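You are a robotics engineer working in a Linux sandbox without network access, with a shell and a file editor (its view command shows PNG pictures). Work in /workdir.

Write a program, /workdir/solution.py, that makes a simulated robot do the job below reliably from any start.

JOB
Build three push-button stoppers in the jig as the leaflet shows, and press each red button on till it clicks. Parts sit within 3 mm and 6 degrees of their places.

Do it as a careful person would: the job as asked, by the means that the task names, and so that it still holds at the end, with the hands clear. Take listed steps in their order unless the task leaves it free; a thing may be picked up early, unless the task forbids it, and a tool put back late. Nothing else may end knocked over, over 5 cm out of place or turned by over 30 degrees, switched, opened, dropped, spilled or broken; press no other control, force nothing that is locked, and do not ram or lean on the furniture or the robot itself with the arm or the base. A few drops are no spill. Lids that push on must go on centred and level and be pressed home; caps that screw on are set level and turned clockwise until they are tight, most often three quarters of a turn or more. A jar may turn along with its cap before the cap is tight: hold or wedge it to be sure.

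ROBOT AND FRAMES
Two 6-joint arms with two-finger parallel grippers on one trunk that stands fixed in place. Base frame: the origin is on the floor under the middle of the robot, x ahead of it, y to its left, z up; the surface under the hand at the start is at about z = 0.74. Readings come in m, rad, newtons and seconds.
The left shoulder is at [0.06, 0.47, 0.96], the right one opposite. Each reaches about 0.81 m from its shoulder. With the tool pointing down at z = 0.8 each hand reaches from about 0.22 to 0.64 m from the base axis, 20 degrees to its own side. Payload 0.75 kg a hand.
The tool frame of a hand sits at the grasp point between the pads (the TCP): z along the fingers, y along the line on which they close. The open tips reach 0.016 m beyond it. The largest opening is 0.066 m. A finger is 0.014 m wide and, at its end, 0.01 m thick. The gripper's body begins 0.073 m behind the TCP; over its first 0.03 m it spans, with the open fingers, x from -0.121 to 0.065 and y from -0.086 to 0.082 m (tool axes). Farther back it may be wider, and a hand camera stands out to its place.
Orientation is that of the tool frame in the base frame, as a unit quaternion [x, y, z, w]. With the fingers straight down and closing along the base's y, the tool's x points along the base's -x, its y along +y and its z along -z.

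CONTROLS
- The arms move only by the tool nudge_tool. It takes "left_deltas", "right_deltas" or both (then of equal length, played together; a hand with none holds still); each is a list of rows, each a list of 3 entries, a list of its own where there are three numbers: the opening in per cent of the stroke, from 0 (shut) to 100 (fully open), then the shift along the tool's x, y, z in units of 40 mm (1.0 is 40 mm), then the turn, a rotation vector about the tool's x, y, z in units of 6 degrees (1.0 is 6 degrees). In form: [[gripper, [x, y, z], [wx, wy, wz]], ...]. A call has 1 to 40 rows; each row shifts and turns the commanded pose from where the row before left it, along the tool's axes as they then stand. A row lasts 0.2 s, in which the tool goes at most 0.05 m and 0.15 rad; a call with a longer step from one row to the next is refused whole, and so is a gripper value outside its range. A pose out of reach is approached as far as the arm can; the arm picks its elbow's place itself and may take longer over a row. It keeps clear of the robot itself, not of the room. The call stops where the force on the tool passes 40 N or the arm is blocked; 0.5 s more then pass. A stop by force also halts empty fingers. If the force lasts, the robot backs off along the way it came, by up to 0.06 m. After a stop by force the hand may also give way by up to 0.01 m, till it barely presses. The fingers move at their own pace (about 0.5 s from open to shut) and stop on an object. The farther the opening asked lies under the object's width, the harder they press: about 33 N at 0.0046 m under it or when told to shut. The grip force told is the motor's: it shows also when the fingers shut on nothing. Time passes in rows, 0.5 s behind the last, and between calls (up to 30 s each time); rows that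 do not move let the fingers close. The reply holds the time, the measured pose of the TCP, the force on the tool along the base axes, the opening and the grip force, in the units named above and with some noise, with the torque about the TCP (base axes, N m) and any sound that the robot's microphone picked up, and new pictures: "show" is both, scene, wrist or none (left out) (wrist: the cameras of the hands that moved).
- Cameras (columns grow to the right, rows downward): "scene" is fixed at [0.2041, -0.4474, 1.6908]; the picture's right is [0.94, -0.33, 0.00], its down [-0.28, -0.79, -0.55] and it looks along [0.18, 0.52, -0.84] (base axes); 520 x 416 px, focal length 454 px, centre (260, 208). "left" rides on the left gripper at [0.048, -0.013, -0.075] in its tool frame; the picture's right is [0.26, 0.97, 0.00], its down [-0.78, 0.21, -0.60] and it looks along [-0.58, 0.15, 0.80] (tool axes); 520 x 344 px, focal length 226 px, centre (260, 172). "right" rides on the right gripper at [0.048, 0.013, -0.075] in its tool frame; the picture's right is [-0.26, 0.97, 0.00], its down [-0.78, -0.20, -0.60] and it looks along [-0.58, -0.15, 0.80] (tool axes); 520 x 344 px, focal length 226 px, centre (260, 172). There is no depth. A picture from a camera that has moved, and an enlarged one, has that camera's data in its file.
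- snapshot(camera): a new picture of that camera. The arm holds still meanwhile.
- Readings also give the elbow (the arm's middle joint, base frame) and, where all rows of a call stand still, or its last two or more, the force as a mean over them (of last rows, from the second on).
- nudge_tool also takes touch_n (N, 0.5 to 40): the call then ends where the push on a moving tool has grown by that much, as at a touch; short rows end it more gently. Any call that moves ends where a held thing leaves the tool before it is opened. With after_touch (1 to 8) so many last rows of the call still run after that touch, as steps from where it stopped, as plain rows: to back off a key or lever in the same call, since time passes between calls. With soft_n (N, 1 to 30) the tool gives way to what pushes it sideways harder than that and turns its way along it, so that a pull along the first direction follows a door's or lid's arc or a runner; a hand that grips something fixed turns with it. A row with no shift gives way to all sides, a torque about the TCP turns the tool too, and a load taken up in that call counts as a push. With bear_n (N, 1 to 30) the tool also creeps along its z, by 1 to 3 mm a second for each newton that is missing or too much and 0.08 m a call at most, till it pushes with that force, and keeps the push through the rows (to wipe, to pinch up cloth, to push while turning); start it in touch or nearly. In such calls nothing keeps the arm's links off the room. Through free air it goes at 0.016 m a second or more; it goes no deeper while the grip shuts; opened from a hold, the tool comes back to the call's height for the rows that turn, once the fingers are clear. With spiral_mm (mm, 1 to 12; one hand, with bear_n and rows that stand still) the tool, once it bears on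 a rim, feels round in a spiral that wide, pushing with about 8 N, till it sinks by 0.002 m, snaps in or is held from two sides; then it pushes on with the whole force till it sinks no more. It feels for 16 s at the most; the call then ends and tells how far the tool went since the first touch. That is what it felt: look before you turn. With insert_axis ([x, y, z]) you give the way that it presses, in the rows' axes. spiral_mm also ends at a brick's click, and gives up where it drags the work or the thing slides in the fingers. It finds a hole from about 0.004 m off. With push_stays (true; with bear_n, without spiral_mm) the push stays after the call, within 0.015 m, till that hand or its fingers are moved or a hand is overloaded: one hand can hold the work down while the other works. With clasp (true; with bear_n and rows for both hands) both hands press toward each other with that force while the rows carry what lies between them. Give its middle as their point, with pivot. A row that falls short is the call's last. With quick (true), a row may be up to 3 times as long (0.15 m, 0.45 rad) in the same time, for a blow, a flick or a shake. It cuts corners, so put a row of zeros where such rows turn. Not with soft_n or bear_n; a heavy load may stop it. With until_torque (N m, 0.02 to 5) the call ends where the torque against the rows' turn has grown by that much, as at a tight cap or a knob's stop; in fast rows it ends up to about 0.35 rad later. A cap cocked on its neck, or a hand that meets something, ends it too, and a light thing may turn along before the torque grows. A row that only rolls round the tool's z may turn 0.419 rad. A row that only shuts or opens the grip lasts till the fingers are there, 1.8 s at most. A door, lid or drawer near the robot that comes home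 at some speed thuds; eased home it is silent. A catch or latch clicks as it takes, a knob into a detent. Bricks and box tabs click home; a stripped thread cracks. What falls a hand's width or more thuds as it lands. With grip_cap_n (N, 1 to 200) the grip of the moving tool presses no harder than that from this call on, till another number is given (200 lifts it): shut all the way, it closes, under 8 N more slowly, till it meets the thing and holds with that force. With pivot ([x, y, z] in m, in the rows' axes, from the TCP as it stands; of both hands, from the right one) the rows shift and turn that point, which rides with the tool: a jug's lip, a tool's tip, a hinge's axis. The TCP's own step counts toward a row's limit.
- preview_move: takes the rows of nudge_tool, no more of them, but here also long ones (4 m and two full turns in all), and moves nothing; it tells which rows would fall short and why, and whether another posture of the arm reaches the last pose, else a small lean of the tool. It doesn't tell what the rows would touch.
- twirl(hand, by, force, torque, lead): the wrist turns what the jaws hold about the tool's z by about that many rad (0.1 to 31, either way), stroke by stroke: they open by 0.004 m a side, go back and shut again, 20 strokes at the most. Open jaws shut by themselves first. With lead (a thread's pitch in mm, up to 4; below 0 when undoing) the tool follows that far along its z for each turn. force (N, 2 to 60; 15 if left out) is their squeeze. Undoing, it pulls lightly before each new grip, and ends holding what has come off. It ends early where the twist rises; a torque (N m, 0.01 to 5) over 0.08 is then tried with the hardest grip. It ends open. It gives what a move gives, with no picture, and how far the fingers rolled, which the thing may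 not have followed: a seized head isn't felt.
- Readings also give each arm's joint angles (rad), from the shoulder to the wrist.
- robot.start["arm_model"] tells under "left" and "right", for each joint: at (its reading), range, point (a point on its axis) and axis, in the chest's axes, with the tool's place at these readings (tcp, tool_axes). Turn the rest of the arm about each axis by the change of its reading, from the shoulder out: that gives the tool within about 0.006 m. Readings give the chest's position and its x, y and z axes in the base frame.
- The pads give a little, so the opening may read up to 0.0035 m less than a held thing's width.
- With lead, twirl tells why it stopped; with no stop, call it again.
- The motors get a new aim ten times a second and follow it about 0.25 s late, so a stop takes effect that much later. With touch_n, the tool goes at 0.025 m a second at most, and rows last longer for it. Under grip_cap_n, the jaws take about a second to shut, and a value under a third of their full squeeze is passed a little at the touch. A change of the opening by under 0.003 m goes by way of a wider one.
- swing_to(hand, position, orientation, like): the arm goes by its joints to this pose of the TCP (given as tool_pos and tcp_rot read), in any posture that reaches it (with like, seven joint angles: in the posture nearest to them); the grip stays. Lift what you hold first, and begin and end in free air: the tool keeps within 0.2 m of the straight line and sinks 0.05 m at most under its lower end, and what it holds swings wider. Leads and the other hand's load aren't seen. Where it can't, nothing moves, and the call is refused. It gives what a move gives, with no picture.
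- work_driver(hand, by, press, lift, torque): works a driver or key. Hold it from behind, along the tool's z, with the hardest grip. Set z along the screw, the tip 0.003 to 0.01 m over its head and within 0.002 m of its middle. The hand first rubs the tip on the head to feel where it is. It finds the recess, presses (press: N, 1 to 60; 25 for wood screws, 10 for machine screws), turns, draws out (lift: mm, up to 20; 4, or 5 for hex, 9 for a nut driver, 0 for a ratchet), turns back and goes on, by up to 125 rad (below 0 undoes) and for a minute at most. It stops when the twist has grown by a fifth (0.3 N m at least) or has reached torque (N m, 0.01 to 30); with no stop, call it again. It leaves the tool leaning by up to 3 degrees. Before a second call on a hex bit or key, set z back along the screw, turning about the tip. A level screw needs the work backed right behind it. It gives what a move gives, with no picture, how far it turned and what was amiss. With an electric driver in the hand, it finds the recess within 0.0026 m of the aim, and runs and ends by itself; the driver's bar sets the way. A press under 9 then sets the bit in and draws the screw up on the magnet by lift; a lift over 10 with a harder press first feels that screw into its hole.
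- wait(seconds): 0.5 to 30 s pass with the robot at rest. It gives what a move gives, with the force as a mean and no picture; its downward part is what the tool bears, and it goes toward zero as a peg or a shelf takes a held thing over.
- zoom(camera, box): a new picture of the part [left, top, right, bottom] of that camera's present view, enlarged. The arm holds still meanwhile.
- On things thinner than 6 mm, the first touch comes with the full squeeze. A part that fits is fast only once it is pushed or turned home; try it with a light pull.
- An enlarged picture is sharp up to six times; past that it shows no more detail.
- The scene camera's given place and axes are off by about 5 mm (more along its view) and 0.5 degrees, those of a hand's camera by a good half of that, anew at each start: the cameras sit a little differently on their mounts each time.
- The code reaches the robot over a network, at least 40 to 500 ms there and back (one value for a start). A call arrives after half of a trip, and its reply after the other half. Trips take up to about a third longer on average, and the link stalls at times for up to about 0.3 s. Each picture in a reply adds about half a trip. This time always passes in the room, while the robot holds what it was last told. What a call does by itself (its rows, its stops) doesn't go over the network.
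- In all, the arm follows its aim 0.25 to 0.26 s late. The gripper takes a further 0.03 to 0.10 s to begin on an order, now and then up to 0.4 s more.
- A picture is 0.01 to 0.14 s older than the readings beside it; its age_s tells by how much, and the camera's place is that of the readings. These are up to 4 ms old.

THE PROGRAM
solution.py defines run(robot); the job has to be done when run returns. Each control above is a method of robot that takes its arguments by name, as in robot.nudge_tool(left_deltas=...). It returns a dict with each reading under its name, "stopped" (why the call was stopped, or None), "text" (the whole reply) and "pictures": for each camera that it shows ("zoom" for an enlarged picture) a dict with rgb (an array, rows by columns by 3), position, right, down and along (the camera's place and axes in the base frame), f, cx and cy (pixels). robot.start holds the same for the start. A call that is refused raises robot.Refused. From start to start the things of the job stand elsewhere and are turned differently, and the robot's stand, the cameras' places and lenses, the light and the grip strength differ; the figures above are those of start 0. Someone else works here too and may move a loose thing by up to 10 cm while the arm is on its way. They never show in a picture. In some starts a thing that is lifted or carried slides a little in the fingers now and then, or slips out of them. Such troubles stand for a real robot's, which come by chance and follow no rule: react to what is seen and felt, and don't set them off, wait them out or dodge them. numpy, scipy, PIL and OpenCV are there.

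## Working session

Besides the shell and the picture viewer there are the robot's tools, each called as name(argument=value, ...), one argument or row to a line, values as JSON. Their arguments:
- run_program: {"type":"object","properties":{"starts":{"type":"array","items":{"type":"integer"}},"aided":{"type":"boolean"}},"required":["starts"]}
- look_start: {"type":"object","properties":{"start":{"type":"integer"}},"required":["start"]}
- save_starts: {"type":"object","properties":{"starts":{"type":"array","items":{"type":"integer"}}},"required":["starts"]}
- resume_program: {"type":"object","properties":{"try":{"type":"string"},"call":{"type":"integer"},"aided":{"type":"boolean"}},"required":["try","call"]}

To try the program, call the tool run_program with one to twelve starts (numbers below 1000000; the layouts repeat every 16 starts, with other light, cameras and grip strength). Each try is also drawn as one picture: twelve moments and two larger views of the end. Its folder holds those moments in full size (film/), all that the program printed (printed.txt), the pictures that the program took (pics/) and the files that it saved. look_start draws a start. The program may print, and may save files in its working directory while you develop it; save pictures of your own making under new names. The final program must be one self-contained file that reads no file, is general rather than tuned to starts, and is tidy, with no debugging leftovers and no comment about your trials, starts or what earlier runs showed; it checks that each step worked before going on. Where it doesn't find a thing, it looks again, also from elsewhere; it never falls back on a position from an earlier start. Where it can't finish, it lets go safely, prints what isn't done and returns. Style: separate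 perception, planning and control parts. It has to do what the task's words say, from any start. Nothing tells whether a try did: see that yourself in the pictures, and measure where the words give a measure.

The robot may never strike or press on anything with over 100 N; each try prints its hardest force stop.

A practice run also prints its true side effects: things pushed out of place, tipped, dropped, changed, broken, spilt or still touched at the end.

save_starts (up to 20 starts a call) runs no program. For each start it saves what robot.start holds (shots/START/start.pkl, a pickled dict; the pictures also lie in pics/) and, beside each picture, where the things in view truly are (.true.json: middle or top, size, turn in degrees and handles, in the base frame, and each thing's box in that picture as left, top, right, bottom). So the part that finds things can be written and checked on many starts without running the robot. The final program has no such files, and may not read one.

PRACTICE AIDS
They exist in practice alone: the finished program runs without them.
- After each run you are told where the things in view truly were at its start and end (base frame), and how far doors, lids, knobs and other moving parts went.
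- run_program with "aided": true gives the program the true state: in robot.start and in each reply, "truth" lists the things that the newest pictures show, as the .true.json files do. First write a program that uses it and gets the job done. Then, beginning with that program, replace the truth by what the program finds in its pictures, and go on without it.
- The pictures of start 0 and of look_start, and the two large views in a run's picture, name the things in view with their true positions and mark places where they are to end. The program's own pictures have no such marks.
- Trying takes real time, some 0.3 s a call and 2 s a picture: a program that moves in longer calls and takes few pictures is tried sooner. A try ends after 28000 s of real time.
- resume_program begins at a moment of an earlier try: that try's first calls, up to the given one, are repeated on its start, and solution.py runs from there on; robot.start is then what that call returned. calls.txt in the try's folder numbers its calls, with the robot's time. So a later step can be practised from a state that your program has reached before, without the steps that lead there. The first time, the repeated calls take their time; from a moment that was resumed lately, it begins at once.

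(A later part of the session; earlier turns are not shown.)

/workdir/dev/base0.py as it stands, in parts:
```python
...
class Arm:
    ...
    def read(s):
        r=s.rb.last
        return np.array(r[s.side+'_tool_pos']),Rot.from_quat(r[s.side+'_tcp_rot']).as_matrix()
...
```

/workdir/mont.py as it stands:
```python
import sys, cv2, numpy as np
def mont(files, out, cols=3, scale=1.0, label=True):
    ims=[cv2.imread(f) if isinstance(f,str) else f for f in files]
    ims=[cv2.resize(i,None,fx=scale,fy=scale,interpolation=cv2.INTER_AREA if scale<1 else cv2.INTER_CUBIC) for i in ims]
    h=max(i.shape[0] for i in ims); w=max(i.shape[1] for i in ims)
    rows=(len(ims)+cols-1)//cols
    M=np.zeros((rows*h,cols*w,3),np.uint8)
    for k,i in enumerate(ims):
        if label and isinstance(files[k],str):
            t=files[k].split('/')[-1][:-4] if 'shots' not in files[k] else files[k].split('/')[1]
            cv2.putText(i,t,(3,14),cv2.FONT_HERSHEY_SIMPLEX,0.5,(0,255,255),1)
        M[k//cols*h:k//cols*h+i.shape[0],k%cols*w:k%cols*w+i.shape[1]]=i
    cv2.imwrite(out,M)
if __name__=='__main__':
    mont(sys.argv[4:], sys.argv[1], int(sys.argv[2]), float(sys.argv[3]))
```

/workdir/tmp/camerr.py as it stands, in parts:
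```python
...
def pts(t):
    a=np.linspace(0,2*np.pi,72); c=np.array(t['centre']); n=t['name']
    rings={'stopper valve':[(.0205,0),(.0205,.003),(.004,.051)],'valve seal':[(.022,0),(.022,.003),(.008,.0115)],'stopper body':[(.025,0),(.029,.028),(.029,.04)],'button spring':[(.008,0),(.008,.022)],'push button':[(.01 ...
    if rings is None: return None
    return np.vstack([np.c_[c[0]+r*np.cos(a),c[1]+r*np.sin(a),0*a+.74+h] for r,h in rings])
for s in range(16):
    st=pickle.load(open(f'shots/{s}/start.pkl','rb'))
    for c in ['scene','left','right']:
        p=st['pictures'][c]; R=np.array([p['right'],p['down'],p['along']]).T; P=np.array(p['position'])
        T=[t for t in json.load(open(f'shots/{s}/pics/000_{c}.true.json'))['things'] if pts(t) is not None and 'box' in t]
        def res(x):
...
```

```bash
cd /workdir; ls runs/003_start0 runs/003_start0/pics; head -75 runs/003_start0/printed.txt | cut -c1-140; python3 mont.py tmp/a.png 3 1 runs/003_start0/pics/0{58,60,62,63,64,65,66,67,68,69,70}*.png
```

```text
runs/003_start0:
calls.txt
film
film.png
log.pkl
pics
printed.txt
solution.py

runs/003_start0/pics:
000_left.json
000_left.png
000_right.json
000_right.png
000_scene.json
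000_scene.png
063_right.json
063_right.png
065_right.json
065_right.png
066_right.json
066_right.png
067_right.json
067_right.png
068_right.json
068_right.png
070_right.json
070_right.png
071_zoom.json
071_zoom.png
073_right.json
073_right.png
074_zoom.json
074_zoom.png
076_right.json
076_right.png
077_zoom.json
077_zoom.png
080_right.json
080_right.png
081_zoom.json
081_zoom.png
start t 0.0 cmd [ 0.2796 -0.0666  0.9566] err mm [0. 0. 0.] rot [0. 0. 0.] F [0.1 0.3 0.7] w 0.0658 0.1 
zero t 0.8 cmd [ 0.2796 -0.0666  0.9566] err mm [-0.3  0.1  0. ] rot [-0.    0.11 -0.  ] F [-0.1 -0.8  0.3] w 0.0658 0.0 
zero t 1.7 cmd [ 0.2796 -0.0666  0.9566] err mm [-0.3  0.1  0. ] rot [-0.    0.11 -0.  ] F [ 0.1 -0.7 -0.6] w 0.0658 0.1 
zero t 2.5 cmd [ 0.2796 -0.0666  0.9566] err mm [-0.2  0.2  0. ] rot [-0.    0.11 -0.  ] F [2.2 4.2 1.8] w 0.0658 0.1 
clock: 2.5
left_tool_pos: [0.3596, 0.2126, 1.0439]
left_tcp_rot: [0.002, 1.0, 0.006, -0.009]
left_force: [-1.0, 0.8, -1.5]
left_mean force: [-1.56, 0.89, -1.34]
left_torque: [-0.03, -0.1, 0.04]
left_grip_width: 0.066
left_gripper_force: 0.0
left_joint angles: [0.709, 0.136, 0.0, 1.454, 0.002, 1.574, 0.705]
left_elbow: [0.136, 0.4055, 1.2512]
right_tool_pos: [0.2794, -0.0664, 0.9566]
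right_tcp_rot: [-0.003, 1.0, -0.01, -0.006]
right_force: [2.2, 4.2, 1.8]
right_mean force: [0.52, 1.88, 0.42]
right_torque: [-0.09, -0.03, -0.06]
right_grip_width: 0.0658
right_gripper_force: 0.1
right_joint angles: [1.072, 0.391, 0.0, 1.375, 0.002, 1.398, 1.066]
right_elbow: [0.1419, -0.32, 1.2158]
right joints allow a turn about the tool's z of: [1.92, -4.014]
chest position: [-0.0002, 0.0001, 0.9602]
chest axes: [[1.0, 0.0, 0.0], [0.0, 1.0, 0.0], [0.0, 0.0, 1.0]]
big t 4.0 cmd [ 0.4  -0.12  0.9 ] err mm [-2.1 -2.6 -0.2] rot [ 0.11  0.46 -0.46] F [-9.5 -9.4 -1.1] w 0.0658 0.2 
zero t 4.8 cmd [ 0.4  -0.12  0.9 ] err mm [-1.2 -1.6 -0.5] rot [ 0.23  0.46 -0.34] F [-8.5 -8.4 -0.3] w 0.0658 0.1 
zero t 5.7 cmd [ 0.4  -0.12  0.9 ] err mm [-1.  -1.5 -0.4] rot [ 0.23  0.46 -0.34] F [-8.1 -7.7 -0.6] w 0.0658 0.1 
step 0 1 t 6.5 cmd [ 0.401 -0.12   0.9  ] err mm [-1.5 -1.   0. ] rot [ 0.34  0.34 -0.34] F [-9.4 -8.2 -0.6] w 0.0658 0.0 
step 0 1 t 7.4 cmd [ 0.402 -0.12   0.9  ] err mm [-2.4 -1.   0.1] rot [ 0.34  0.34 -0.23] F [-8.6 -8.5 -0.3] w 0.0658 0.0 
step 0 1 t 8.2 cmd [ 0.403 -0.12   0.9  ] err mm [-3.1 -0.7  0.1] rot [ 0.34  0.34 -0.11] F [-9.2 -9.3 -0.4] w 0.0658 0.0 
step 0 1 t 9.1 cmd [ 0.404 -0.12   0.9  ] err mm [-3.4 -0.3 -0.4] rot [0.23 0.34 0.  ] F [-9.5 -9.2 -1.9] w 0.0658 0.0 
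step 0 1 t 9.9 cmd [ 0.405 -0.12   0.9  ] err mm [-3.8  0.2  0. ] rot [0.23 0.34 0.  ] F [-9.7 -9.6 -1.1] w 0.0658 0.0 
step 0 1 t 10.8 cmd [ 0.406 -0.12   0.9  ] err mm [-4.2  0.4  0.4] rot [0.23 0.23 0.  ] F [-9.9 -8.3 -0.8] w 0.0658 0.1 
step 0 1 t 11.7 cmd [ 0.407 -0.12   0.9  ] err mm [-3.5  0.6  0.2] rot [0.23 0.23 0.  ] F [-10.   -9.5  -0.8] w 0.0658 0.1 
step 0 1 t 12.5 cmd [ 0.408 -0.12   0.9  ] err mm [-4.   0.1  0.2] rot [0.23 0.34 0.  ] F [-9.5 -8.7 -2.1] w 0.0658 0.0 
step 0 -1 t 13.4 cmd [ 0.407 -0.12   0.9  ] err mm [-2.8  0.1  0.1] rot [0.23 0.34 0.  ] F [-9.8 -8.6 -1.2] w 0.0658 0.0 
step 0 -1 t 14.2 cmd [ 0.406 -0.12   0.9  ] err mm [-1.7  0.2  0.1] rot [0.23 0.34 0.  ] F [-3.7 -4.  -0.5] w 0.0658 0.1 
step 0 -1 t 15.1 cmd [ 0.405 -0.12   0.9  ] err mm [-0.5  0.4  0.2] rot [0.34 0.34 0.  ] F [1.4 0.7 1. ] w 0.0658 0.1 
step 0 -1 t 15.9 cmd [ 0.404 -0.12   0.9  ] err mm [ 0.7  0.4 -0.1] rot [0.34 0.34 0.  ] F [2.4 1.4 1.1] w 0.0658 0.1 
step 0 -1 t 16.8 cmd [ 0.403 -0.12   0.9  ] err mm [ 1.8  0.6 -0.2] rot [0.34 0.23 0.  ] F [3.7 4.4 1.4] w 0.0658 0.0 
step 0 -1 t 17.6 cmd [ 0.402 -0.12   0.9  ] err mm [ 2.2  0.1 -1.2] rot [0.34 0.34 0.  ] F [6.7 6.3 1.2] w 0.0658 0.1 
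step 0 -1 t 18.4 cmd [ 0.401 -0.12   0.9  ] err mm [ 1.9 -0.8 -3.2] rot [0.23 0.34 0.  ] F [8.  7.1 0.6] w 0.0658 0.1 
step 0 -1 t 19.3 cmd [ 0.4  -0.12  0.9 ] err mm [ 1.5 -1.  -4.6] rot [0.   0.57 0.  ] F [10.1  9.  -0.7] w 0.0658 0.0 
step 1 1 t 20.1 cmd [ 0.4   -0.119  0.9  ] err mm [ 1.2 -2.2 -4.5] rot [0.   0.57 0.  ] F [ 3.7  0.7 -1.1] w 0.0658 0.1 
step 1 1 t 21.0 cmd [ 0.4   -0.118  0.9  ] err mm [ 0.9 -2.7 -4.2] rot [0.   0.57 0.  ] F [ 0.5 -0.7 -1.1] w 0.0658 0.0 
step 1 1 t 21.9 cmd [ 0.4   -0.117  0.9  ] err mm [ 0.6 -3.8 -4. ] rot [-0.11  0.69  0.  ] F [-5.8 -7.3 -2.4] w 0.0658 0.1 
step 1 1 t 22.7 cmd [ 0.4   -0.116  0.9  ] err mm [-0.4 -3.3 -3.7] rot [-0.11  0.69  0.  ] F [-5.7 -6.1 -3. ] w 0.0658 0.1 
step 1 1 t 23.6 cmd [ 0.4   -0.115  0.9  ] err mm [-0.3 -4.1 -3.5] rot [-0.11  0.69  0.  ] F [-5.2 -7.2 -3. ] w 0.0658 0.0 
step 1 1 t 24.4 cmd [ 0.4   -0.114  0.9  ] err mm [-0.1 -4.2 -2.4] rot [0.   0.57 0.  ] F [-8.3 -8.3 -2.2] w 0.0658 0.0 
step 1 1 t 25.3 cmd [ 0.4   -0.113  0.9  ] err mm [ 0.  -3.8 -0.4] rot [0.11 0.46 0.  ] F [-7.4 -9.9 -1.2] w 0.0658 0.0 
step 1 1 t 26.1 cmd [ 0.4   -0.112  0.9  ] err mm [ 0.1 -3.2  1.2] rot [0.34 0.34 0.  ] F [ -9.  -10.2  -1.5] w 0.0658 0.0 
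step 1 -1 t 27.0 cmd [ 0.4   -0.113  0.9  ] err mm [ 0.2 -2.   1.3] rot [0.34 0.34 0.  ] F [-8.5 -9.7 -1.2] w 0.0658 0.1 
step 1 -1 t 27.8 cmd [ 0.4   -0.114  0.9  ] err mm [ 0.2 -0.9  1.3] rot [0.34 0.34 0.  ] F [-4.5 -4.9 -0.1] w 0.0658 0.0 
step 1 -1 t 28.7 cmd [ 0.4   -0.115  0.9  ] err mm [1.  0.7 1.4] rot [0.46 0.11 0.  ] F [0.  0.7 1.9] w 0.0658 0.0 
step 1 -1 t 29.6 cmd [ 0.4   -0.116  0.9  ] err mm [1.3 2.  1.3] rot [0.57 0.11 0.  ] F [2.2 4.1 2.1] w 0.0658 0.0 
step 1 -1 t 30.4 cmd [ 0.4   -0.117  0.9  ] err mm [0.9 2.7 0.7] rot [0.46 0.11 0.  ] F [4.7 4.9 0.9] w 0.0658 0.0 
step 1 -1 t 31.3 cmd [ 0.4   -0.118  0.9  ] err mm [ 0.5  3.  -0.7] rot [0.34 0.23 0.  ] F [5.4 5.8 1.7] w 0.0658 0.2 
step 1 -1 t 32.1 cmd [ 0.4   -0.119  0.9  ] err mm [-0.3  3.  -2.5] rot [0.34 0.34 0.  ] F [5.9 7.1 0.8] w 0.0658 0.1 
step 1 -1 t 33.0 cmd [ 0.4  -0.12  0.9 ] err mm [-1.   3.4 -3.4] rot [0.11 0.46 0.  ] F [7.5 9.4 0.7] w 0.0658 0.0 
step 2 1 t 33.9 cmd [ 0.4   -0.12   0.901] err mm [-1.1  3.1 -4.6] rot [0.11 0.46 0.  ] F [ 7.3  8.4 -0.2] w 0.0658 0.1 
step 2 1 t 34.7 cmd [ 0.4   -0.12   0.902] err mm [-1.1  3.  -5.6] rot [0.11 0.46 0.  ] F [ 7.6  9.5 -0.6] w 0.0658 0.0 
step 2 1 t 35.6 cmd [ 0.4   -0.12   0.903] err mm [-1.7  2.3 -6.7] rot [0.   0.57 0.  ] F [ 5.9  7.9 -1.3] w 0.0658 0.1 
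step 2 1 t 36.4 cmd [ 0.4   -0.12   0.904] err mm [-2.   1.9 -7.6] rot [-0.11  0.69  0.  ] F [ 6.2  6.7 -2. ] w 0.0658 0.0 
step 2 1 t 37.3 cmd [ 0.4   -0.12   0.905] err mm [-2.8  1.  -8.3] rot [-0.34  0.92  0.  ] F [ 0.6  2.2 -2.9] w 0.0658 0.1 
step 2 1 t 38.1 cmd [ 0.4   -0.12   0.906] err mm [-3.1  0.6 -9. ] rot [-0.34  1.03  0.  ] F [ 1.1  2.2 -3.6] w 0.0658 0.0 
step 2 1 t 39.0 cmd [ 0.4   -0.12   0.907] err mm [ -3.2   0.6 -10.1] rot [-0.46  1.15  0.  ] F [ 3.1  4.5 -4.9] w 0.0658 0.0 
step 2 1 t 39.8 cmd [ 0.4   -0.12   0.908] err mm [ -3.6  -0.1 -10.7] rot [-0.57  1.15 -0.11] F [ 0.  -0.5 -4.9] w 0.0658 0.0 
step 2 -1 t 40.7 cmd [ 0.4   -0.12   0.907] err mm [-3.1  0.3 -9.4] rot [-0.46  1.15 -0.11] F [ 4.1  5.2 -2.6] w 0.0658 0.1 
step 2 -1 t 41.5 cmd [ 0.4   -0.12   0.906] err mm [-3.   0.7 -8.3] rot [-0.34  1.03 -0.11] F [ 1.7  2.4 -2.6] w 0.0658 0.1 
step 2 -1 t 42.4 cmd [ 0.4   -0.12   0.905] err mm [-2.4  0.8 -7.2] rot [-0.34  0.92 -0.11] F [ 4.8  6.1 -2.1] w 0.0658 0.1 
step 2 -1 t 43.2 cmd [ 0.4   -0.12   0.904] err mm [-1.9  1.3 -6.1] rot [-0.11  0.69 -0.11] F [ 8.2  9.5 -0.6] w 0.0658 0.1 
step 2 -1 t 44.1 cmd [ 0.4   -0.12   0.903] err mm [-2.   1.5 -4.9] rot [-0.11  0.69 -0.11] F [ 6.3  6.1 -0.4] w 0.0658 0.1 
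step 2 -1 t 44.9 cmd [ 0.4   -0.12   0.902] err mm [-1.7  1.7 -4.3] rot [ 0.    0.57 -0.11] F [ 7.3  8.1 -0.7] w 0.0658 0.1 [ WARN:0@0.022] global loadsave.cpp:275 findDecoder imread_('runs/003_start0/pics/058*.png'): can't open/read file: check file path/integrity
[ WARN:0@0.023] global loadsave.cpp:275 findDecoder imread_('runs/003_start0/pics/060*.png'): can't open/read file: check file path/integrity
[ WARN:0@0.023] global loadsave.cpp:275 findDecoder imread_('runs/003_start0/pics/062*.png'): can't open/read file: check file path/integrity
[ WARN:0@0.037] global loadsave.cpp:275 findDecoder imread_('runs/003_start0/pics/064*.png'): can't open/read file: check file path/integrity
[ WARN:0@0.089] global loadsave.cpp:275 findDecoder imread_('runs/003_start0/pics/069*.png'): can't open/read file: check file path/integrity
Traceback (most recent call last):
  File "/workdir/mont.py", line 15, in <module>
    mont(sys.argv[4:], sys.argv[1], int(sys.argv[2]), float(sys.argv[3]))
    ~~~~^^^^^^^^^^^^^^^^^^^^^^^^^^^^^^^^^^^^^^^^^^^^^^^^^^^^^^^^^^^^^^^^^
  File "/workdir/mont.py", line 4, in mont
    ims=[cv2.resize(i,None,fx=scale,fy=scale,interpolation=cv2.INTER_AREA if scale<1 else cv2.INTER_CUBIC) for i in ims]
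         ~~~~~~~~~~^^^^^^^^^^^^^^^^^^^^^^^^^^^^^^^^^^^^^^^^^^^^^^^^^^^^^^^^^^^^^^^^^^^^^^^^^^^^^^^^^^^^^^^
cv2.error: OpenCV(4.12.0) /io/opencv/modules/imgproc/src/resize.cpp:4208: error: (-215:Assertion failed) !ssize.empty() in function 'resize'
```

```bash
cd /workdir; python3 mont.py tmp/a.png 3 1 runs/003_start0/pics/0{63,66,67,68,70,71,73,74,76,77,80,81}*.png; cat runs/003_start0/pics/07[01]*.json
```

```text
{"position": [0.3508, -0.1065, 0.9735], "right": [0.2581, 0.9661, 0.0005], "down": [0.781, -0.209, 0.5885], "along": [0.5686, -0.1515, -0.8085], "f": 225.9, "cx": 260.0, "cy": 172.0, "age_s": 0.033}{"position": [0.3508, -0.1065, 0.9735], "right": [0.2581, 0.9661, 0.0005], "down": [0.781, -0.209, 0.5885], "along": [0.5686, -0.1515, -0.8085], "f": 733.2, "cx": 195.1, "cy": 266.1, "age_s": 0.044}
```

View /workdir/tmp/a.png

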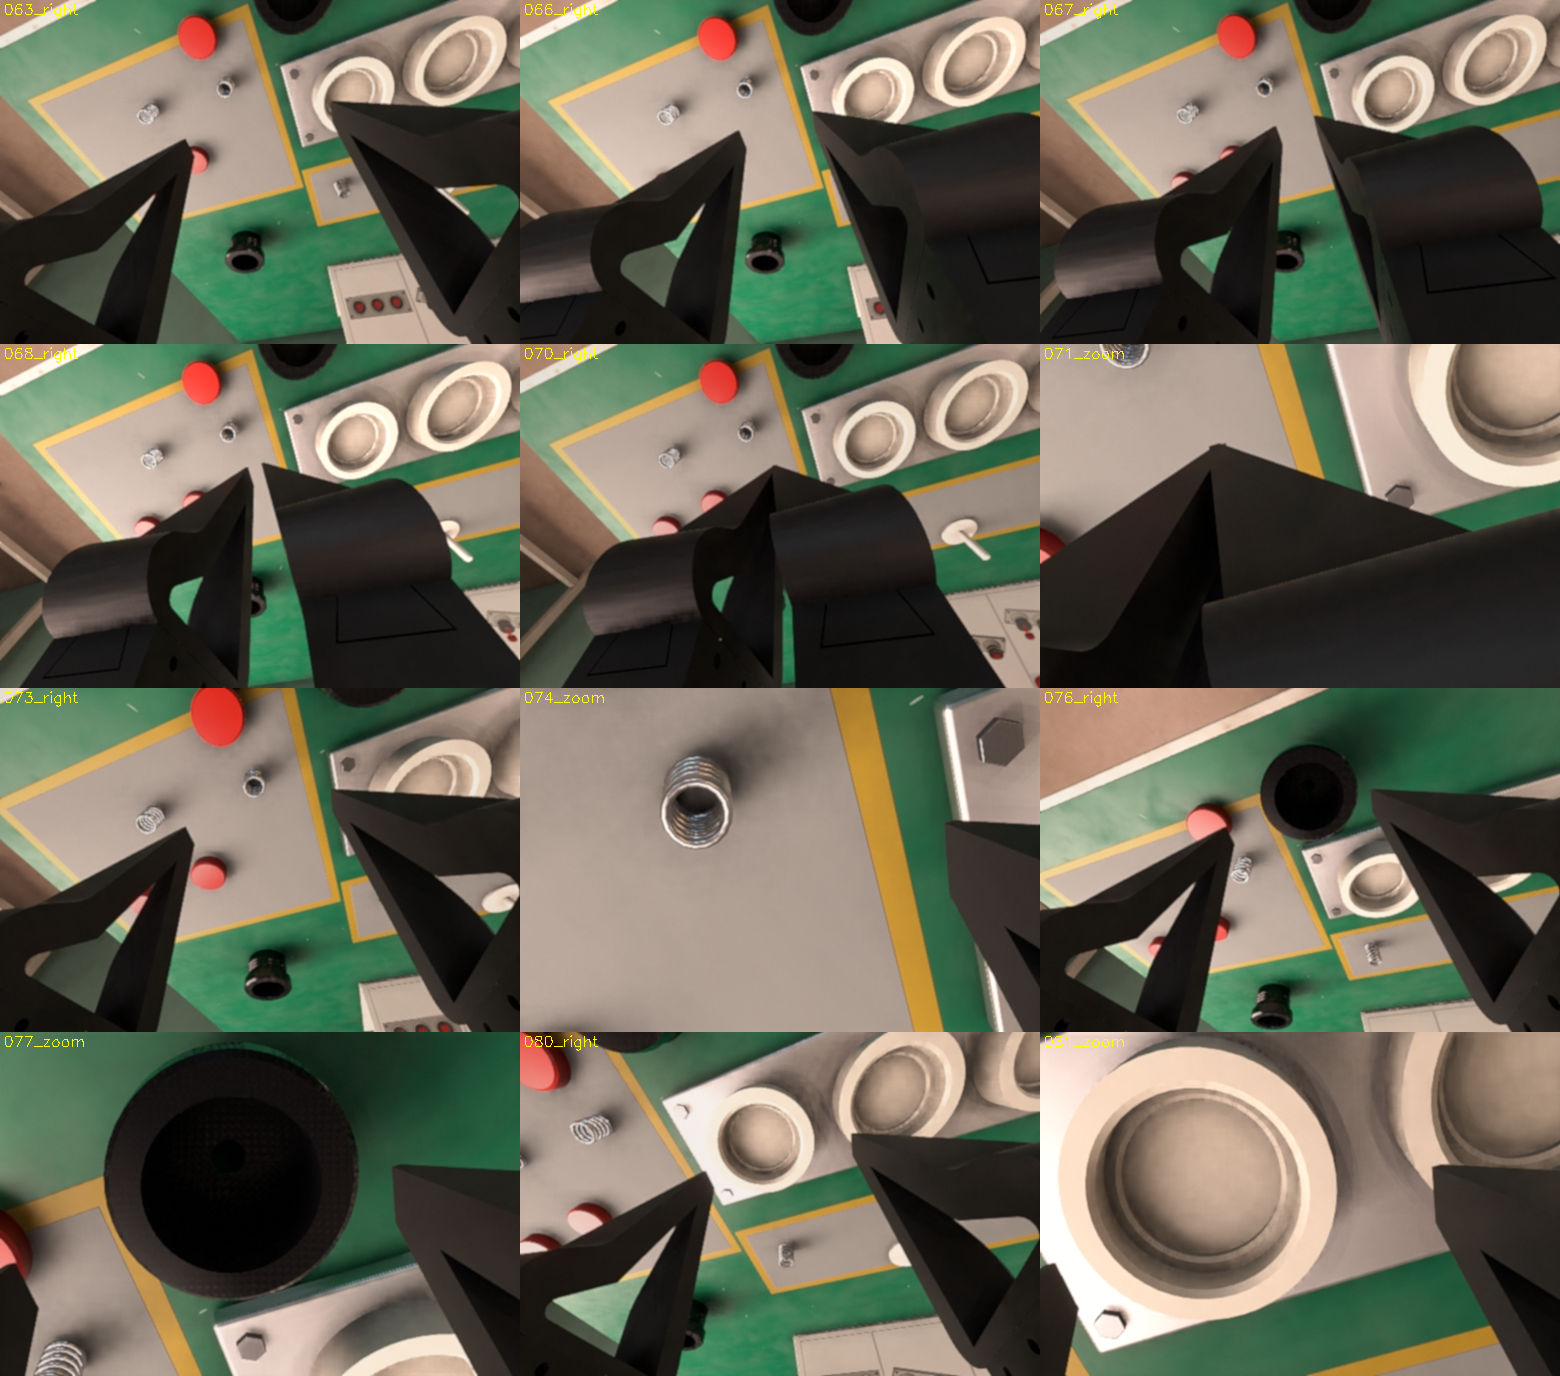

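```bash
cd /workdir; cat > dev/kin.py <<'EOF'
import numpy as np
from scipy.spatial.transform import Rotation as Rot
J6=[0,1,3,4,5,6]
def rotm(a,t):
    K=np.array([[0,-a[2],a[1]],[a[2],0,-a[0]],[-a[1],a[0],0]])
    return np.eye(3)+np.sin(t)*K+(1-np.cos(t))*K@K
class Kin:
    def __init__(s,start,side):
        m=start['arm_model'][side]
        s.at=np.array(m['at'])[J6]; s.pt=np.array(m['point'])[J6]+[0,0,.96]; s.ax=np.array(m['axis'])[J6]
        s.ax/=np.linalg.norm(s.ax,axis=1)[:,None]
        s.tcp=np.array(m['tcp'])+[0,0,.96]; s.R0=Rot.from_matrix(np.array(m['tool_axes']).T).as_matrix()
    def fk(s,q,full=False):
        R=np.eye(3); t=np.zeros(3); A=[];P=[]
        for i in range(6):
            A.append(R@s.ax[i]); P.append(R@s.pt[i]+t)
            Ri=rotm(s.ax[i],q[i]-s.at[i]); t=t+R@(s.pt[i]-Ri@s.pt[i]); R=R@Ri
        p=R@s.tcp+t; A=np.array(A);P=np.array(P)
        if full: return p,R@s.R0,np.vstack([np.cross(A,p-P).T,A.T]),P,A
        return p,R@s.R0
    def ik(s,p,R,q):
        q=np.array(q,float)
        for _ in range(20):
            p0,R0,J,_,_=s.fk(q,True); e=np.r_[p-p0,Rot.from_matrix(R@R0.T).as_rotvec()]
            q+=np.linalg.solve(J,e)
            if np.abs(e).max()<1e-8: break
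        return q
    def meas(s,r,side):
        q0=np.array(r[side+'_joint angles'])[J6]; p=np.array(r[side+'_tool_pos']); R=Rot.from_quat(r[side+'_tcp_rot']).as_matrix()
        p0,R0,J,P,A=s.fk(q0,True)
        Je=np.zeros((3,6)); Je[:,:2]=np.cross(A[:2],P[2]-P[:2]).T
        M=np.vstack([np.eye(6)/3e-4,J[:3]/5e-5,J[3:]/6e-4])
        b=np.r_[np.zeros(6),(p-p0)/5e-5,Rot.from_matrix(R@R0.T).as_rotvec()/6e-4]
        return q0+np.linalg.lstsq(M,b,rcond=None)[0], (p-p0), np.array(r[side+'_elbow'])-P[2]
EOF
cat > tmp/an1.py <<'EOF'
import sys,pickle; sys.path.insert(0,'dev')
from kin import *
np.set_printoptions(precision=1, suppress=True, linewidth=200)
L=pickle.load(open('runs/003_start0/log.pkl','rb')); st=L[0][2]; K=Kin(st,'right')
p=np.array(st['right_tool_pos']); R=Rot.from_quat(st['right_tcp_rot']).as_matrix(); q=K.at
for n,kw,r in L[1:]:
    if n!='nudge_tool': continue
    for g,d,w in kw['right_deltas']:
        p=p+R@np.array(d)*.04; R=R@Rot.from_rotvec(np.array(w)*np.radians(6)).as_matrix()
    q=K.ik(p,R,q); qm,e,ee=K.meas(r,'right')
    print(r['clock'],'cmd',(q-K.at)*1e3,'meas',(qm-K.at)*1e3,'d',(qm-q)*1e3,e*1e3,ee*1e3)
EOF
python3 tmp/an1.py
```

```text
0.8 cmd [ 0.8  0.1 -0.4 -0.5  0.1  0.1] meas [ 0.6 -0.1 -0.2  1.6  0.2  0.1] d [-0.2 -0.2  0.2  2.1  0.1  0. ] [-0.1  0.  -0.2] [0.9 1.3 1.1]
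1.7 cmd [ 0.8  0.1 -0.4 -0.5  0.1  0.1] meas [ 0.6 -0.1 -0.2  1.6  0.2  0.1] d [-0.2 -0.2  0.2  2.1  0.1  0. ] [-0.1  0.  -0.2] [0.9 1.3 1.1]
2.5 cmd [ 0.8  0.1 -0.4 -0.5  0.1  0.1] meas [ 0.5  0.  -0.4  1.5  0.   0.1] d [-0.3 -0.   0.   2.  -0.1  0. ] [ 0.   0.1 -0.2] [0.9 1.3 1.1]
4.0 cmd [-271.9  133.3  -24.4    0.2 -131.4 -266.8] meas [-275.3  125.5  -10.3    7.  -132.9 -264.6] d [-3.3 -7.9 14.1  6.8 -1.5  2.2] [-0.2  0.2  0. ] [ 2.6  1.4 -1.1]
4.8 cmd [-271.9  133.3  -24.4    0.2 -131.4 -266.8] meas [-275.7  127.9  -13.1    8.7 -135.9 -266.8] d [-3.8 -5.5 11.3  8.4 -4.5  0. ] [0.3 0.2 0.6] [ 2.1  0.9 -0.5]
5.7 cmd [-271.9  133.3  -24.4    0.2 -131.4 -266.8] meas [-275.8  128.4  -14.4    8.6 -135.5 -266.8] d [-3.9 -5.  10.   8.4 -4.1  0. ] [ 0.1 -0.1  0.1] [ 2.1  0.9 -0.5]
6.5 cmd [-273.4  135.7  -28.4    0.2 -129.7 -268.3] meas [-275.9  129.2  -17.5    8.7 -134.3 -267.6] d [-2.5 -6.5 10.9  8.5 -4.6  0.7] [ 0.2  0.  -0.3] [ 1.8 -0.2  0.3]
7.4 cmd [-274.8  138.1  -32.5    0.2 -128.  -269.8] meas [-275.9  130.1  -19.     8.5 -133.4 -268. ] d [-1.1 -8.  13.5  8.2 -5.4  1.7] [ 0.  -0.3  0.2] [ 1.5 -0.6  0.7]
8.2 cmd [-276.3  140.5  -36.6    0.2 -126.3 -271.2] meas [-276.   132.1  -22.5    8.6 -130.9 -271.7] d [ 0.3 -8.4 14.1  8.4 -4.7 -0.4] [ 0.2 -0.1  0.3] [ 1.5  0.1 -2.2]
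9.1 cmd [-277.8  142.9  -40.7    0.2 -124.6 -272.7] meas [-276.3  134.8  -25.7    8.3 -130.8 -273.7] d [ 1.5 -8.1 15.1  8.  -6.2 -1. ] [ 0.1 -0.5 -0.9] [ 1.3 -0.1 -2. ]
9.9 cmd [-279.2  145.3  -44.9    0.2 -122.9 -274.1] meas [-276.4  137.5  -31.5    8.2 -127.  -273.7] d [ 2.8 -7.8 13.3  8.  -4.2  0.4] [ 0.5 -0.3  0. ] [ 1.2 -0.4 -2.9]
10.8 cmd [-280.7  147.8  -49.     0.2 -121.1 -275.6] meas [-276.8  139.4  -36.2    7.8 -124.  -273.7] d [ 3.9 -8.3 12.8  7.6 -2.9  1.8] [ 0.5 -0.6 -0. ] [ 0.8 -0.7 -2.5]
11.7 cmd [-282.1  150.2  -53.2    0.2 -119.4 -277. ] meas [-279.2  143.8  -42.9    8.1 -122.1 -275.1] d [ 2.9 -6.4 10.3  7.9 -2.8  2. ] [0.1 0.2 0.5] [-1.2  1.3  1. ]
12.5 cmd [-283.5  152.6  -57.4    0.2 -117.6 -278.5] meas [-280.7  144.4  -44.     8.3 -120.4 -277. ] d [ 2.8 -8.3 13.4  8.1 -2.8  1.5] [0.4 0.2 0.2] [ 1.  -1.  -0.5]
13.4 cmd [-282.1  150.2  -53.2    0.2 -119.4 -277. ] meas [-280.9  144.7  -44.2    8.2 -120.7 -277. ] d [ 1.2 -5.5  9.   8.  -1.3  0. ] [0.6 0.2 0.1] [ 0.3 -0.7 -0.5]
14.2 cmd [-280.7  147.8  -49.     0.2 -121.1 -275.6] meas [-280.9  145.3  -45.3    8.2 -120.3 -277. ] d [-0.3 -2.5  3.7  8.   0.8 -1.4] [ 0.2 -0.1 -0.4] [ 0.3 -0.7 -0.5]
15.1 cmd [-279.2  145.3  -44.9    0.2 -122.9 -274.1] meas [-281.   145.   -45.1    8.4 -122.  -277. ] d [-1.8 -0.3 -0.3  8.2  0.9 -2.9] [ 0.2 -0.2 -0.3] [ 0.3 -0.7 -0.5]
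15.9 cmd [-277.8  142.9  -40.7    0.2 -124.6 -272.7] meas [-281.2  145.3  -44.7    8.3 -123.6 -277.1] d [-3.5  2.4 -3.9  8.1  1.  -4.4] [ 0.1 -0.5 -0.6] [ 0.3 -0.7 -0.5]
16.8 cmd [-276.3  140.5  -36.6    0.2 -126.3 -271.2] meas [-281.1  145.2  -44.1    8.1 -124.8 -277. ] d [-4.7  4.7 -7.5  7.9  1.5 -5.8] [ 0.6  0.1 -0.2] [ 0.3 -0.7 -0.5]
17.6 cmd [-274.8  138.1  -32.5    0.2 -128.  -269.8] meas [-281.   145.   -40.2    8.4 -127.  -277. ] d [-6.2  6.9 -7.7  8.2  1.  -7.3] [ 0.2 -0.2 -0.3] [ 0.3 -0.7 -0.5]
18.4 cmd [-273.4  135.7  -28.4    0.2 -129.7 -268.3] meas [-280.5  144.6  -32.6    8.4 -130.7 -276.9] d [-7.1  8.9 -4.1  8.1 -1.  -8.6] [-0.3 -0.2 -0.3] [ 0.3 -0.7 -0.5]
19.3 cmd [-271.9  133.3  -24.4    0.2 -131.4 -266.8] meas [-278.5  144.6  -27.5    8.1 -132.3 -274.9] d [-6.6 11.3 -3.2  7.8 -0.9 -8.1] [ 0.1 -0.7 -0.3] [-0.2  1.4 -0.8]
20.1 cmd [-270.5  135.8  -28.6    0.2 -129.6 -265.4] meas [-278.4  144.4  -27.6    8.1 -130.5 -274.9] d [-7.9  8.7  1.   7.9 -0.9 -9.5] [ 0.1 -0.6 -0.2] [-0.2  1.4 -0.8]
21.0 cmd [-269.1  138.2  -32.8    0.2 -127.9 -264. ] meas [-277.4  144.1  -27.9    8.4 -130.5 -273.9] d [-8.4  5.8  4.8  8.2 -2.6 -9.9] [-0.2 -0.1  0.1] [-0.2  1.4 -0.8]
21.9 cmd [-267.7  140.7  -37.     0.2 -126.1 -262.6] meas [-277.2  143.9  -28.2    8.5 -128.4 -273.9] d [ -9.6   3.2   8.7   8.3  -2.3 -11.3] [-0.2  0.1  0.3] [-0.2  1.4 -0.8]
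22.7 cmd [-266.2  143.2  -41.2    0.2 -124.4 -261.2] meas [-273.5  144.3  -30.1    8.4 -127.2 -269.9] d [-7.3  1.1 11.2  8.2 -2.8 -8.8] [0.3 0.3 0.3] [ 0.3  0.9 -0.8]
23.6 cmd [-264.8  145.7  -45.5    0.2 -122.6 -259.7] meas [-273.4  144.6  -31.4    8.4 -126.8 -269.9] d [ -8.6  -1.1  14.1   8.2  -4.1 -10.2] [-0.   0.1 -0. ] [ 0.3  0.9 -0.8]
24.4 cmd [-263.4  148.2  -49.7    0.2 -120.8 -258.3] meas [-272.4  144.5  -35.     8.3 -125.5 -268.1] d [-8.9 -3.6 14.7  8.1 -4.7 -9.8] [-0.2 -0.1 -0.1] [ 1.8 -0.1 -1.8]
25.3 cmd [-262.   150.7  -54.     0.2 -119.  -256.9] meas [-270.5  144.7  -42.4    8.4 -120.1 -266.9] d [ -8.5  -6.   11.6   8.1  -1.  -10. ] [ 0.1  0.1 -0.1] [ 2.1 -0.4 -1.8]
26.1 cmd [-260.6  153.2  -58.4    0.2 -117.2 -255.5] meas [-268.5  144.9  -48.3    8.6 -118.3 -264.9] d [-7.9 -8.3 10.   8.4 -1.1 -9.4] [-0.4 -0.3 -0.5] [ 0.3 -0.2 -0.6]
27.0 cmd [-262.   150.7  -54.     0.2 -119.  -256.9] meas [-268.4  145.4  -49.2    8.7 -118.3 -264.9] d [-6.4 -5.3  4.8  8.4  0.8 -8. ] [-0.2 -0.   0.6] [-0.  -0.6 -0.2]
27.8 cmd [-263.4  148.2  -49.7    0.2 -120.8 -258.3] meas [-268.3  145.4  -49.3    8.7 -118.4 -264.9] d [-4.9 -2.7  0.4  8.5  2.4 -6.5] [-0.2  0.1  0.6] [-0.  -0.6 -0.2]
28.7 cmd [-264.8  145.7  -45.5    0.2 -122.6 -259.7] meas [-268.5  145.8  -50.4    8.4 -121.7 -264.9] d [-3.6  0.1 -5.   8.1  0.9 -5.2] [-0.   0.   0.4] [-0.  -0.6 -0.2]
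29.6 cmd [-266.2  143.2  -41.2    0.2 -124.4 -261.2] meas [-268.5  145.5  -49.4    8.6 -125.3 -264.9] d [-2.3  2.3 -8.2  8.4 -0.9 -3.8] [-0.1 -0.   0.6] [-0.  -0.6 -0.2]
30.4 cmd [-267.7  140.7  -37.     0.2 -126.1 -262.6] meas [-268.3  145.6  -47.5    8.4 -125.4 -264.9] d [ -0.7   4.9 -10.5   8.2   0.7  -2.3] [-0.1  0.1  0.6] [-0.  -0.6 -0.2]
31.3 cmd [-269.1  138.2  -32.8    0.2 -127.9 -264. ] meas [-268.7  146.1  -43.7    8.3 -126.9 -265. ] d [  0.4   7.9 -11.    8.1   1.   -1. ] [0.2 0.1 0.3] [-0.  -0.6 -0.2]
32.1 cmd [-270.5  135.8  -28.6    0.2 -129.6 -265.4] meas [-268.9  145.7  -36.6    8.5 -130.8 -265. ] d [ 1.6  9.9 -8.1  8.2 -1.2  0.4] [ 0.2 -0.1  0.5] [-0.  -0.6 -0.2]
33.0 cmd [-271.9  133.3  -24.4    0.2 -131.4 -266.8] meas [-268.8  145.8  -33.6    8.5 -130.7 -266.6] d [ 3.1 12.4 -9.2  8.2  0.7  0.2] [ 0.1 -0.   0.5] [-0.  -0.6 -0.2]
33.9 cmd [-271.9  132.3  -26.     0.2 -128.6 -266.8] meas [-269.   144.9  -31.7    8.4 -131.3 -266.6] d [ 2.9 12.6 -5.6  8.2 -2.7  0.2] [ 0.4 -0.  -0.1] [ 0.3 -0.2 -0.6]
34.7 cmd [-271.9  131.2  -27.7    0.2 -125.9 -266.8] meas [-269.1  144.8  -31.6    8.3 -131.2 -266.7] d [ 2.8 13.6 -3.8  8.1 -5.3  0.2] [ 0.4 -0.1 -0.1] [ 0.3 -0.2 -0.6]
35.6 cmd [-271.9  130.2  -29.4    0.2 -123.1 -266.8] meas [-269.2  144.9  -31.3    8.3 -127.3 -266.7] d [ 2.7 14.7 -1.8  8.1 -4.1  0.2] [ 0.3 -0.2 -0.2] [-0.2  0.6  2.2]
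36.4 cmd [-271.9  129.1  -31.1    0.2 -120.4 -266.8] meas [-269.3  144.5  -30.8    8.3 -125.6 -266.7] d [ 2.6 15.4  0.3  8.  -5.2  0.1] [ 0.2 -0.5 -0.1] [-0.2  0.6  2.2]
37.3 cmd [-271.9  128.1  -32.9    0.2 -117.6 -266.8] meas [-269.4  144.   -30.9    8.3 -119.4 -266.7] d [ 2.5 16.   1.9  8.  -1.8  0.1] [ 0.2 -0.5  0.2] [-0.2  0.6  2.2]
38.1 cmd [-271.9  127.1  -34.6    0.2 -114.9 -266.8] meas [-269.6  143.6  -31.1    8.5 -116.5 -266.8] d [ 2.3 16.5  3.5  8.2 -1.7  0.1] [ 0.3 -0.5  0.4] [-0.2  0.6  2.2]
39.0 cmd [-271.9  126.   -36.3    0.2 -112.1 -266.8] meas [-269.5  143.6  -31.2    8.5 -115.3 -266.7] d [ 2.4 17.6  5.1  8.3 -3.2  0.1] [ 0.4 -0.3 -0.6] [0.1 0.9 1.8]
39.8 cmd [-271.9  125.   -38.1    0.2 -109.3 -266.8] meas [-270.2  142.8  -31.     8.8 -111.9 -266.5] d [ 1.7 17.8  7.1  8.6 -2.6  0.3] [-0.3  0.1 -0.3] [-0.2  1.2  1.8]
40.7 cmd [-271.9  126.   -36.3    0.2 -112.1 -266.8] meas [-270.4  142.7  -31.8    9.  -113.3 -266.5] d [ 1.5 16.6  4.5  8.7 -1.3  0.3] [0.1 0.4 0.1] [-0.2  1.2  1.8]
41.5 cmd [-271.9  127.1  -34.6    0.2 -114.9 -266.8] meas [-270.1  142.4  -31.8    9.1 -115.3 -266.5] d [ 1.8 15.4  2.8  8.9 -0.4  0.4] [-0.1  0.5  0.2] [-0.2  1.2  1.8]
42.4 cmd [-271.9  128.1  -32.9    0.2 -117.6 -266.8] meas [-270.6  142.1  -31.3    8.6 -118.5 -266.5] d [ 1.4 14.   1.5  8.4 -0.9  0.3] [-0.1 -0.   0.3] [0.4 2.9 0.5]
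43.2 cmd [-271.9  129.1  -31.1    0.2 -120.4 -266.8] meas [-270.6  141.9  -31.5    8.6 -121.9 -266.6] d [ 1.4 12.8 -0.4  8.4 -1.5  0.3] [0.  0.1 0.4] [0.4 2.9 0.5]
44.1 cmd [-271.9  130.2  -29.4    0.2 -123.1 -266.8] meas [-270.2  141.2  -31.2    8.7 -122.1 -266.5] d [ 1.7 11.  -1.8  8.5  1.   0.3] [-0.2  0.2 -0.4] [0.7 3.2 0. ]
44.9 cmd [-271.9  131.2  -27.7    0.2 -125.9 -266.8] meas [-270.3  140.8  -29.2    8.7 -126.9 -266.5] d [ 1.6  9.6 -1.4  8.4 -1.   0.3] [-0.2  0.1 -0.2] [0.7 3.2 0. ]
45.8 cmd [-271.9  132.3  -26.     0.2 -128.6 -266.8] meas [-270.5  140.8  -29.     8.6 -126.8 -266.5] d [ 1.5  8.5 -3.   8.4  1.8  0.3] [-0.2 -0.  -0.2] [0.7 3.2 0. ]
46.6 cmd [-271.9  133.3  -24.4    0.2 -131.4 -266.8] meas [-270.9  141.2  -27.4    8.7 -133.4 -266.6] d [ 1.   7.8 -3.   8.5 -2.   0.2] [-0.2 -0.4 -0.6] [0.7 3.2 0. ]
47.9 cmd [-271.9  133.3  -24.4    0.2 -131.4 -266.8] meas [-271.   140.8  -26.4    8.7 -134.  -266.7] d [ 0.9  7.5 -2.   8.4 -2.7  0.2] [ 0.2 -0.1 -0.2] [0.7 3.2 0. ]
49.2 cmd [-271.9  133.3  -24.4    0.2 -131.4 -266.8] meas [-271.   140.7  -26.1    9.4 -133.8 -266.7] d [ 0.9  7.4 -1.7  9.2 -2.5  0.1] [ 0.1 -0.2 -0.2] [0.7 3.2 0. ]
50.7 cmd [-271.9  133.3  -24.4    0.2 -131.4 -266.8] meas [-270.9  140.5  -25.8    9.9 -133.8 -267.5] d [ 1.   7.2 -1.5  9.6 -2.4 -0.7] [-0.1 -0.2 -0.2] [0.7 3.2 0. ]
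52.3 cmd [-271.9  133.3  -24.4    0.2 -131.4 -266.8] meas [-271.1  140.1  -25.     6.7 -136.9 -267.8] d [ 0.9  6.7 -0.7  6.4 -5.6 -0.9] [-0.3 -0.6 -0.6] [ 0.9  3.4 -0.2]
53.8 cmd [-271.9  133.3  -24.4    0.2 -131.4 -266.8] meas [-270.7  140.1  -25.8    6.6 -125.6 -267.7] d [ 1.2  6.7 -1.4  6.3  5.7 -0.8] [-0.1 -0.2 -0.4] [ 0.9  3.4 -0.2]
55.3 cmd [-271.9  133.3  -24.4    0.2 -131.4 -266.8] meas [-270.8  139.6  -25.6    8.3 -132.3 -267.8] d [ 1.1  6.3 -1.3  8.1 -1.  -1. ] [-0.1 -0.4 -0.2] [-0.2  1.7 -0.4]
56.6 cmd [-317.1  149.5  204.4    0.3 -376.3 -312.2] meas [-315.7  140.2  193.3   13.7 -369.9 -311.7] d [  1.4  -9.3 -11.1  13.4   6.3   0.5] [0.2 0.1 0.3] [ 0.6 -1.   1.4]
58.6 cmd [-129.7  217.9   79.9    0.4 -320.3 -124.8] meas [-132.5  208.6   94.6    9.7 -327.8 -133.8] d [-2.8 -9.3 14.7  9.3 -7.5 -9. ] [-0.1  0.1 -0. ] [-0.  -0.4  0.3]
60.3 cmd [-213.4  607.2 -660.4    0.2   30.8 -208.2] meas [-212.6  616.7 -682.2    8.7   45.7 -201.9] d [  0.8   9.5 -21.8   8.4  14.9   6.3] [-0.1 -0.1  0.5] [ 0.5  0.4 -1.2]
```

```bash
cd /workdir; cat > tmp/top.py <<'EOF'
import json, pickle, numpy as np, glob, cv2, sys
sys.path.insert(0,'.')
from mont import mont
from scipy.optimize import least_squares
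from scipy.spatial.transform import Rotation as Rot
exec(open('tmp/camerr.py').read().split('for s in range')[0])
ims=[]
for s in range(16):
    st=pickle.load(open(f'shots/{s}/start.pkl','rb'))
    c='scene'
    p=st['pictures'][c]; R=np.array([p['right'],p['down'],p['along']]).T; P=np.array(p['position'])
    T=[t for t in json.load(open(f'shots/{s}/pics/000_{c}.true.json'))['things'] if pts(t) is not None and 'box' in t]
    def res(x):
        R2=Rot.from_rotvec(x[:3]).as_matrix()@R; r=[]
        for t in T:
            q=(pts(t)-P-x[3:])@R2; u=q[:,:2]/q[:,2:]*p['f']+[p['cx'],p['cy']]
            r+=list(np.r_[u.min(0),u.max(0)]-t['box'])
        return np.r_[r,x[3:]*30]
    x=least_squares(res,np.zeros(6),loss='cauchy',f_scale=1.0).x
    R=Rot.from_rotvec(x[:3]).as_matrix()@R; P=P+x[3:]
    X,Y=np.meshgrid(np.arange(.85,.15,-.0033),np.arange(.7,-.6,-.0033),indexing='ij')
    q=(np.dstack([X,Y,0*X+.765])-P)@R; u=(q[...,:2]/q[...,2:]*p['f']+[p['cx']-.5,p['cy']-.5]).astype(np.float32)
    im=cv2.remap(p['rgb'][...,::-1].copy(),u[...,0],u[...,1],cv2.INTER_LINEAR)
    for y in (.47,-.47):
        for r,col in ((.60,(0,255,255)),(.70,(0,0,255))):
            cv2.circle(im,(int((.7-y)/.0033),int((.85-.06)/.0033)),int(r/.0033),col,1)
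    cv2.putText(im,str(s),(3,14),0,.5,(0,255,255))
    ims.append(im)
    th={}
    for c in ['scene','left','right']:
        for t in json.load(open(f'shots/{s}/pics/000_{c}.true.json'))['things']:
            if pts(t) is not None: th[(t['name'],tuple(t['centre']))]=t
    o=[]
    for (n,c) in sorted(th):
        dl=np.hypot(c[0]-.06,c[1]-.47); dr=np.hypot(c[0]-.06,c[1]+.47)
        o.append('%s%s%d'%(n.split()[1][:2],'L' if dl<dr else 'R',min(dl,dr)*100))
    print(s,' '.join(o))
mont(ims,'tmp/a.png',4,1)
EOF
python3 tmp/top.py
```

```text
0 spR40 spR46 spR64 buR42 buR46 buR44 boR48 boL39 boR61 vaL28 vaL68 vaL60 seL46 seL54 seL62
1 spR24 spR41 spR58 buR31 buR34 buR43 boL39 boR55 boR47 vaL44 vaL61 vaL65 seL31 seL46 seL56
2 spR44 spR41 spR47 buL43 buR25 buR35 boL54 boR53 boL62 vaL39 vaL47 vaL53 seL35 seL28 seL42
3 spR44 spR36 spR44 buL49 buR38 buR61 boL43 boR49 boL62 vaL32 vaL27 vaL56 seL30 seL41 seL52
4 spR43 spR44 spL57 buR52 buL49 buL65 boL32 boR60 boL59 vaL48 vaL27 vaL41 seL42 seL30 seL40
5 spR37 spR47 spR68 buL48 buR41 buR47 boL41 boL59 boR63 vaL32 vaL38 vaL53 seL31 seL64
6 spR46 spR52 spR60 buR45 buR38 buR53 boL65 boR65 boR60 vaL41 vaL41 vaL40 seR52 seL49 seL62
7 spR52 spR54 spR52 buR27 buR25 buR60 boR37 boR42 boR56 vaR51 vaL45 vaR67 seL36 seL45 seL60
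8 spR30 spL50 spR68 buR41 buR35 buR52 boL39 boL68 boR62 vaL27 vaL45 vaL56 seL42 seL63 seL48
9 spL55 spR44 spR68 buR32 buR35 buR64 boR39 boL61 boR57 vaL46 vaL53 vaR60 seL37 seL44 seL52
10 spR39 spR47 spR65 buR44 buR41 buR62 boR56 boL65 boL63 vaL49 vaL47 vaL43 seR53 seL38 seL55
11 spR46 spR38 spR37 buR38 buR30 buR42 boR63 boR56 boL68 vaR50 vaL58 vaL58 seL39 seL43 seR63
12 spR39 spR36 spR62 buR45 buR57 buR52 boL47 boL62 boR53 vaL47 vaL41 vaL58 seL23 seL33 seL50
13 spR49 spR44 spR53 buL49 buR41 buR55 boR41 boR33 boL61 vaL35 vaL40 vaL37 seL43 seL38 seR60
14 spR40 spR47 spR58 buL40 buR49 buL64 boL33 boL42 boL58 vaL21 vaL26 vaL55 seL38 seL44 seL51
15 spR39 spR48 spL67 buR35 buR41 buR62 boR43 boR35 boR61 vaL34 vaL49 vaL57 seL49 seL42 seL56
```

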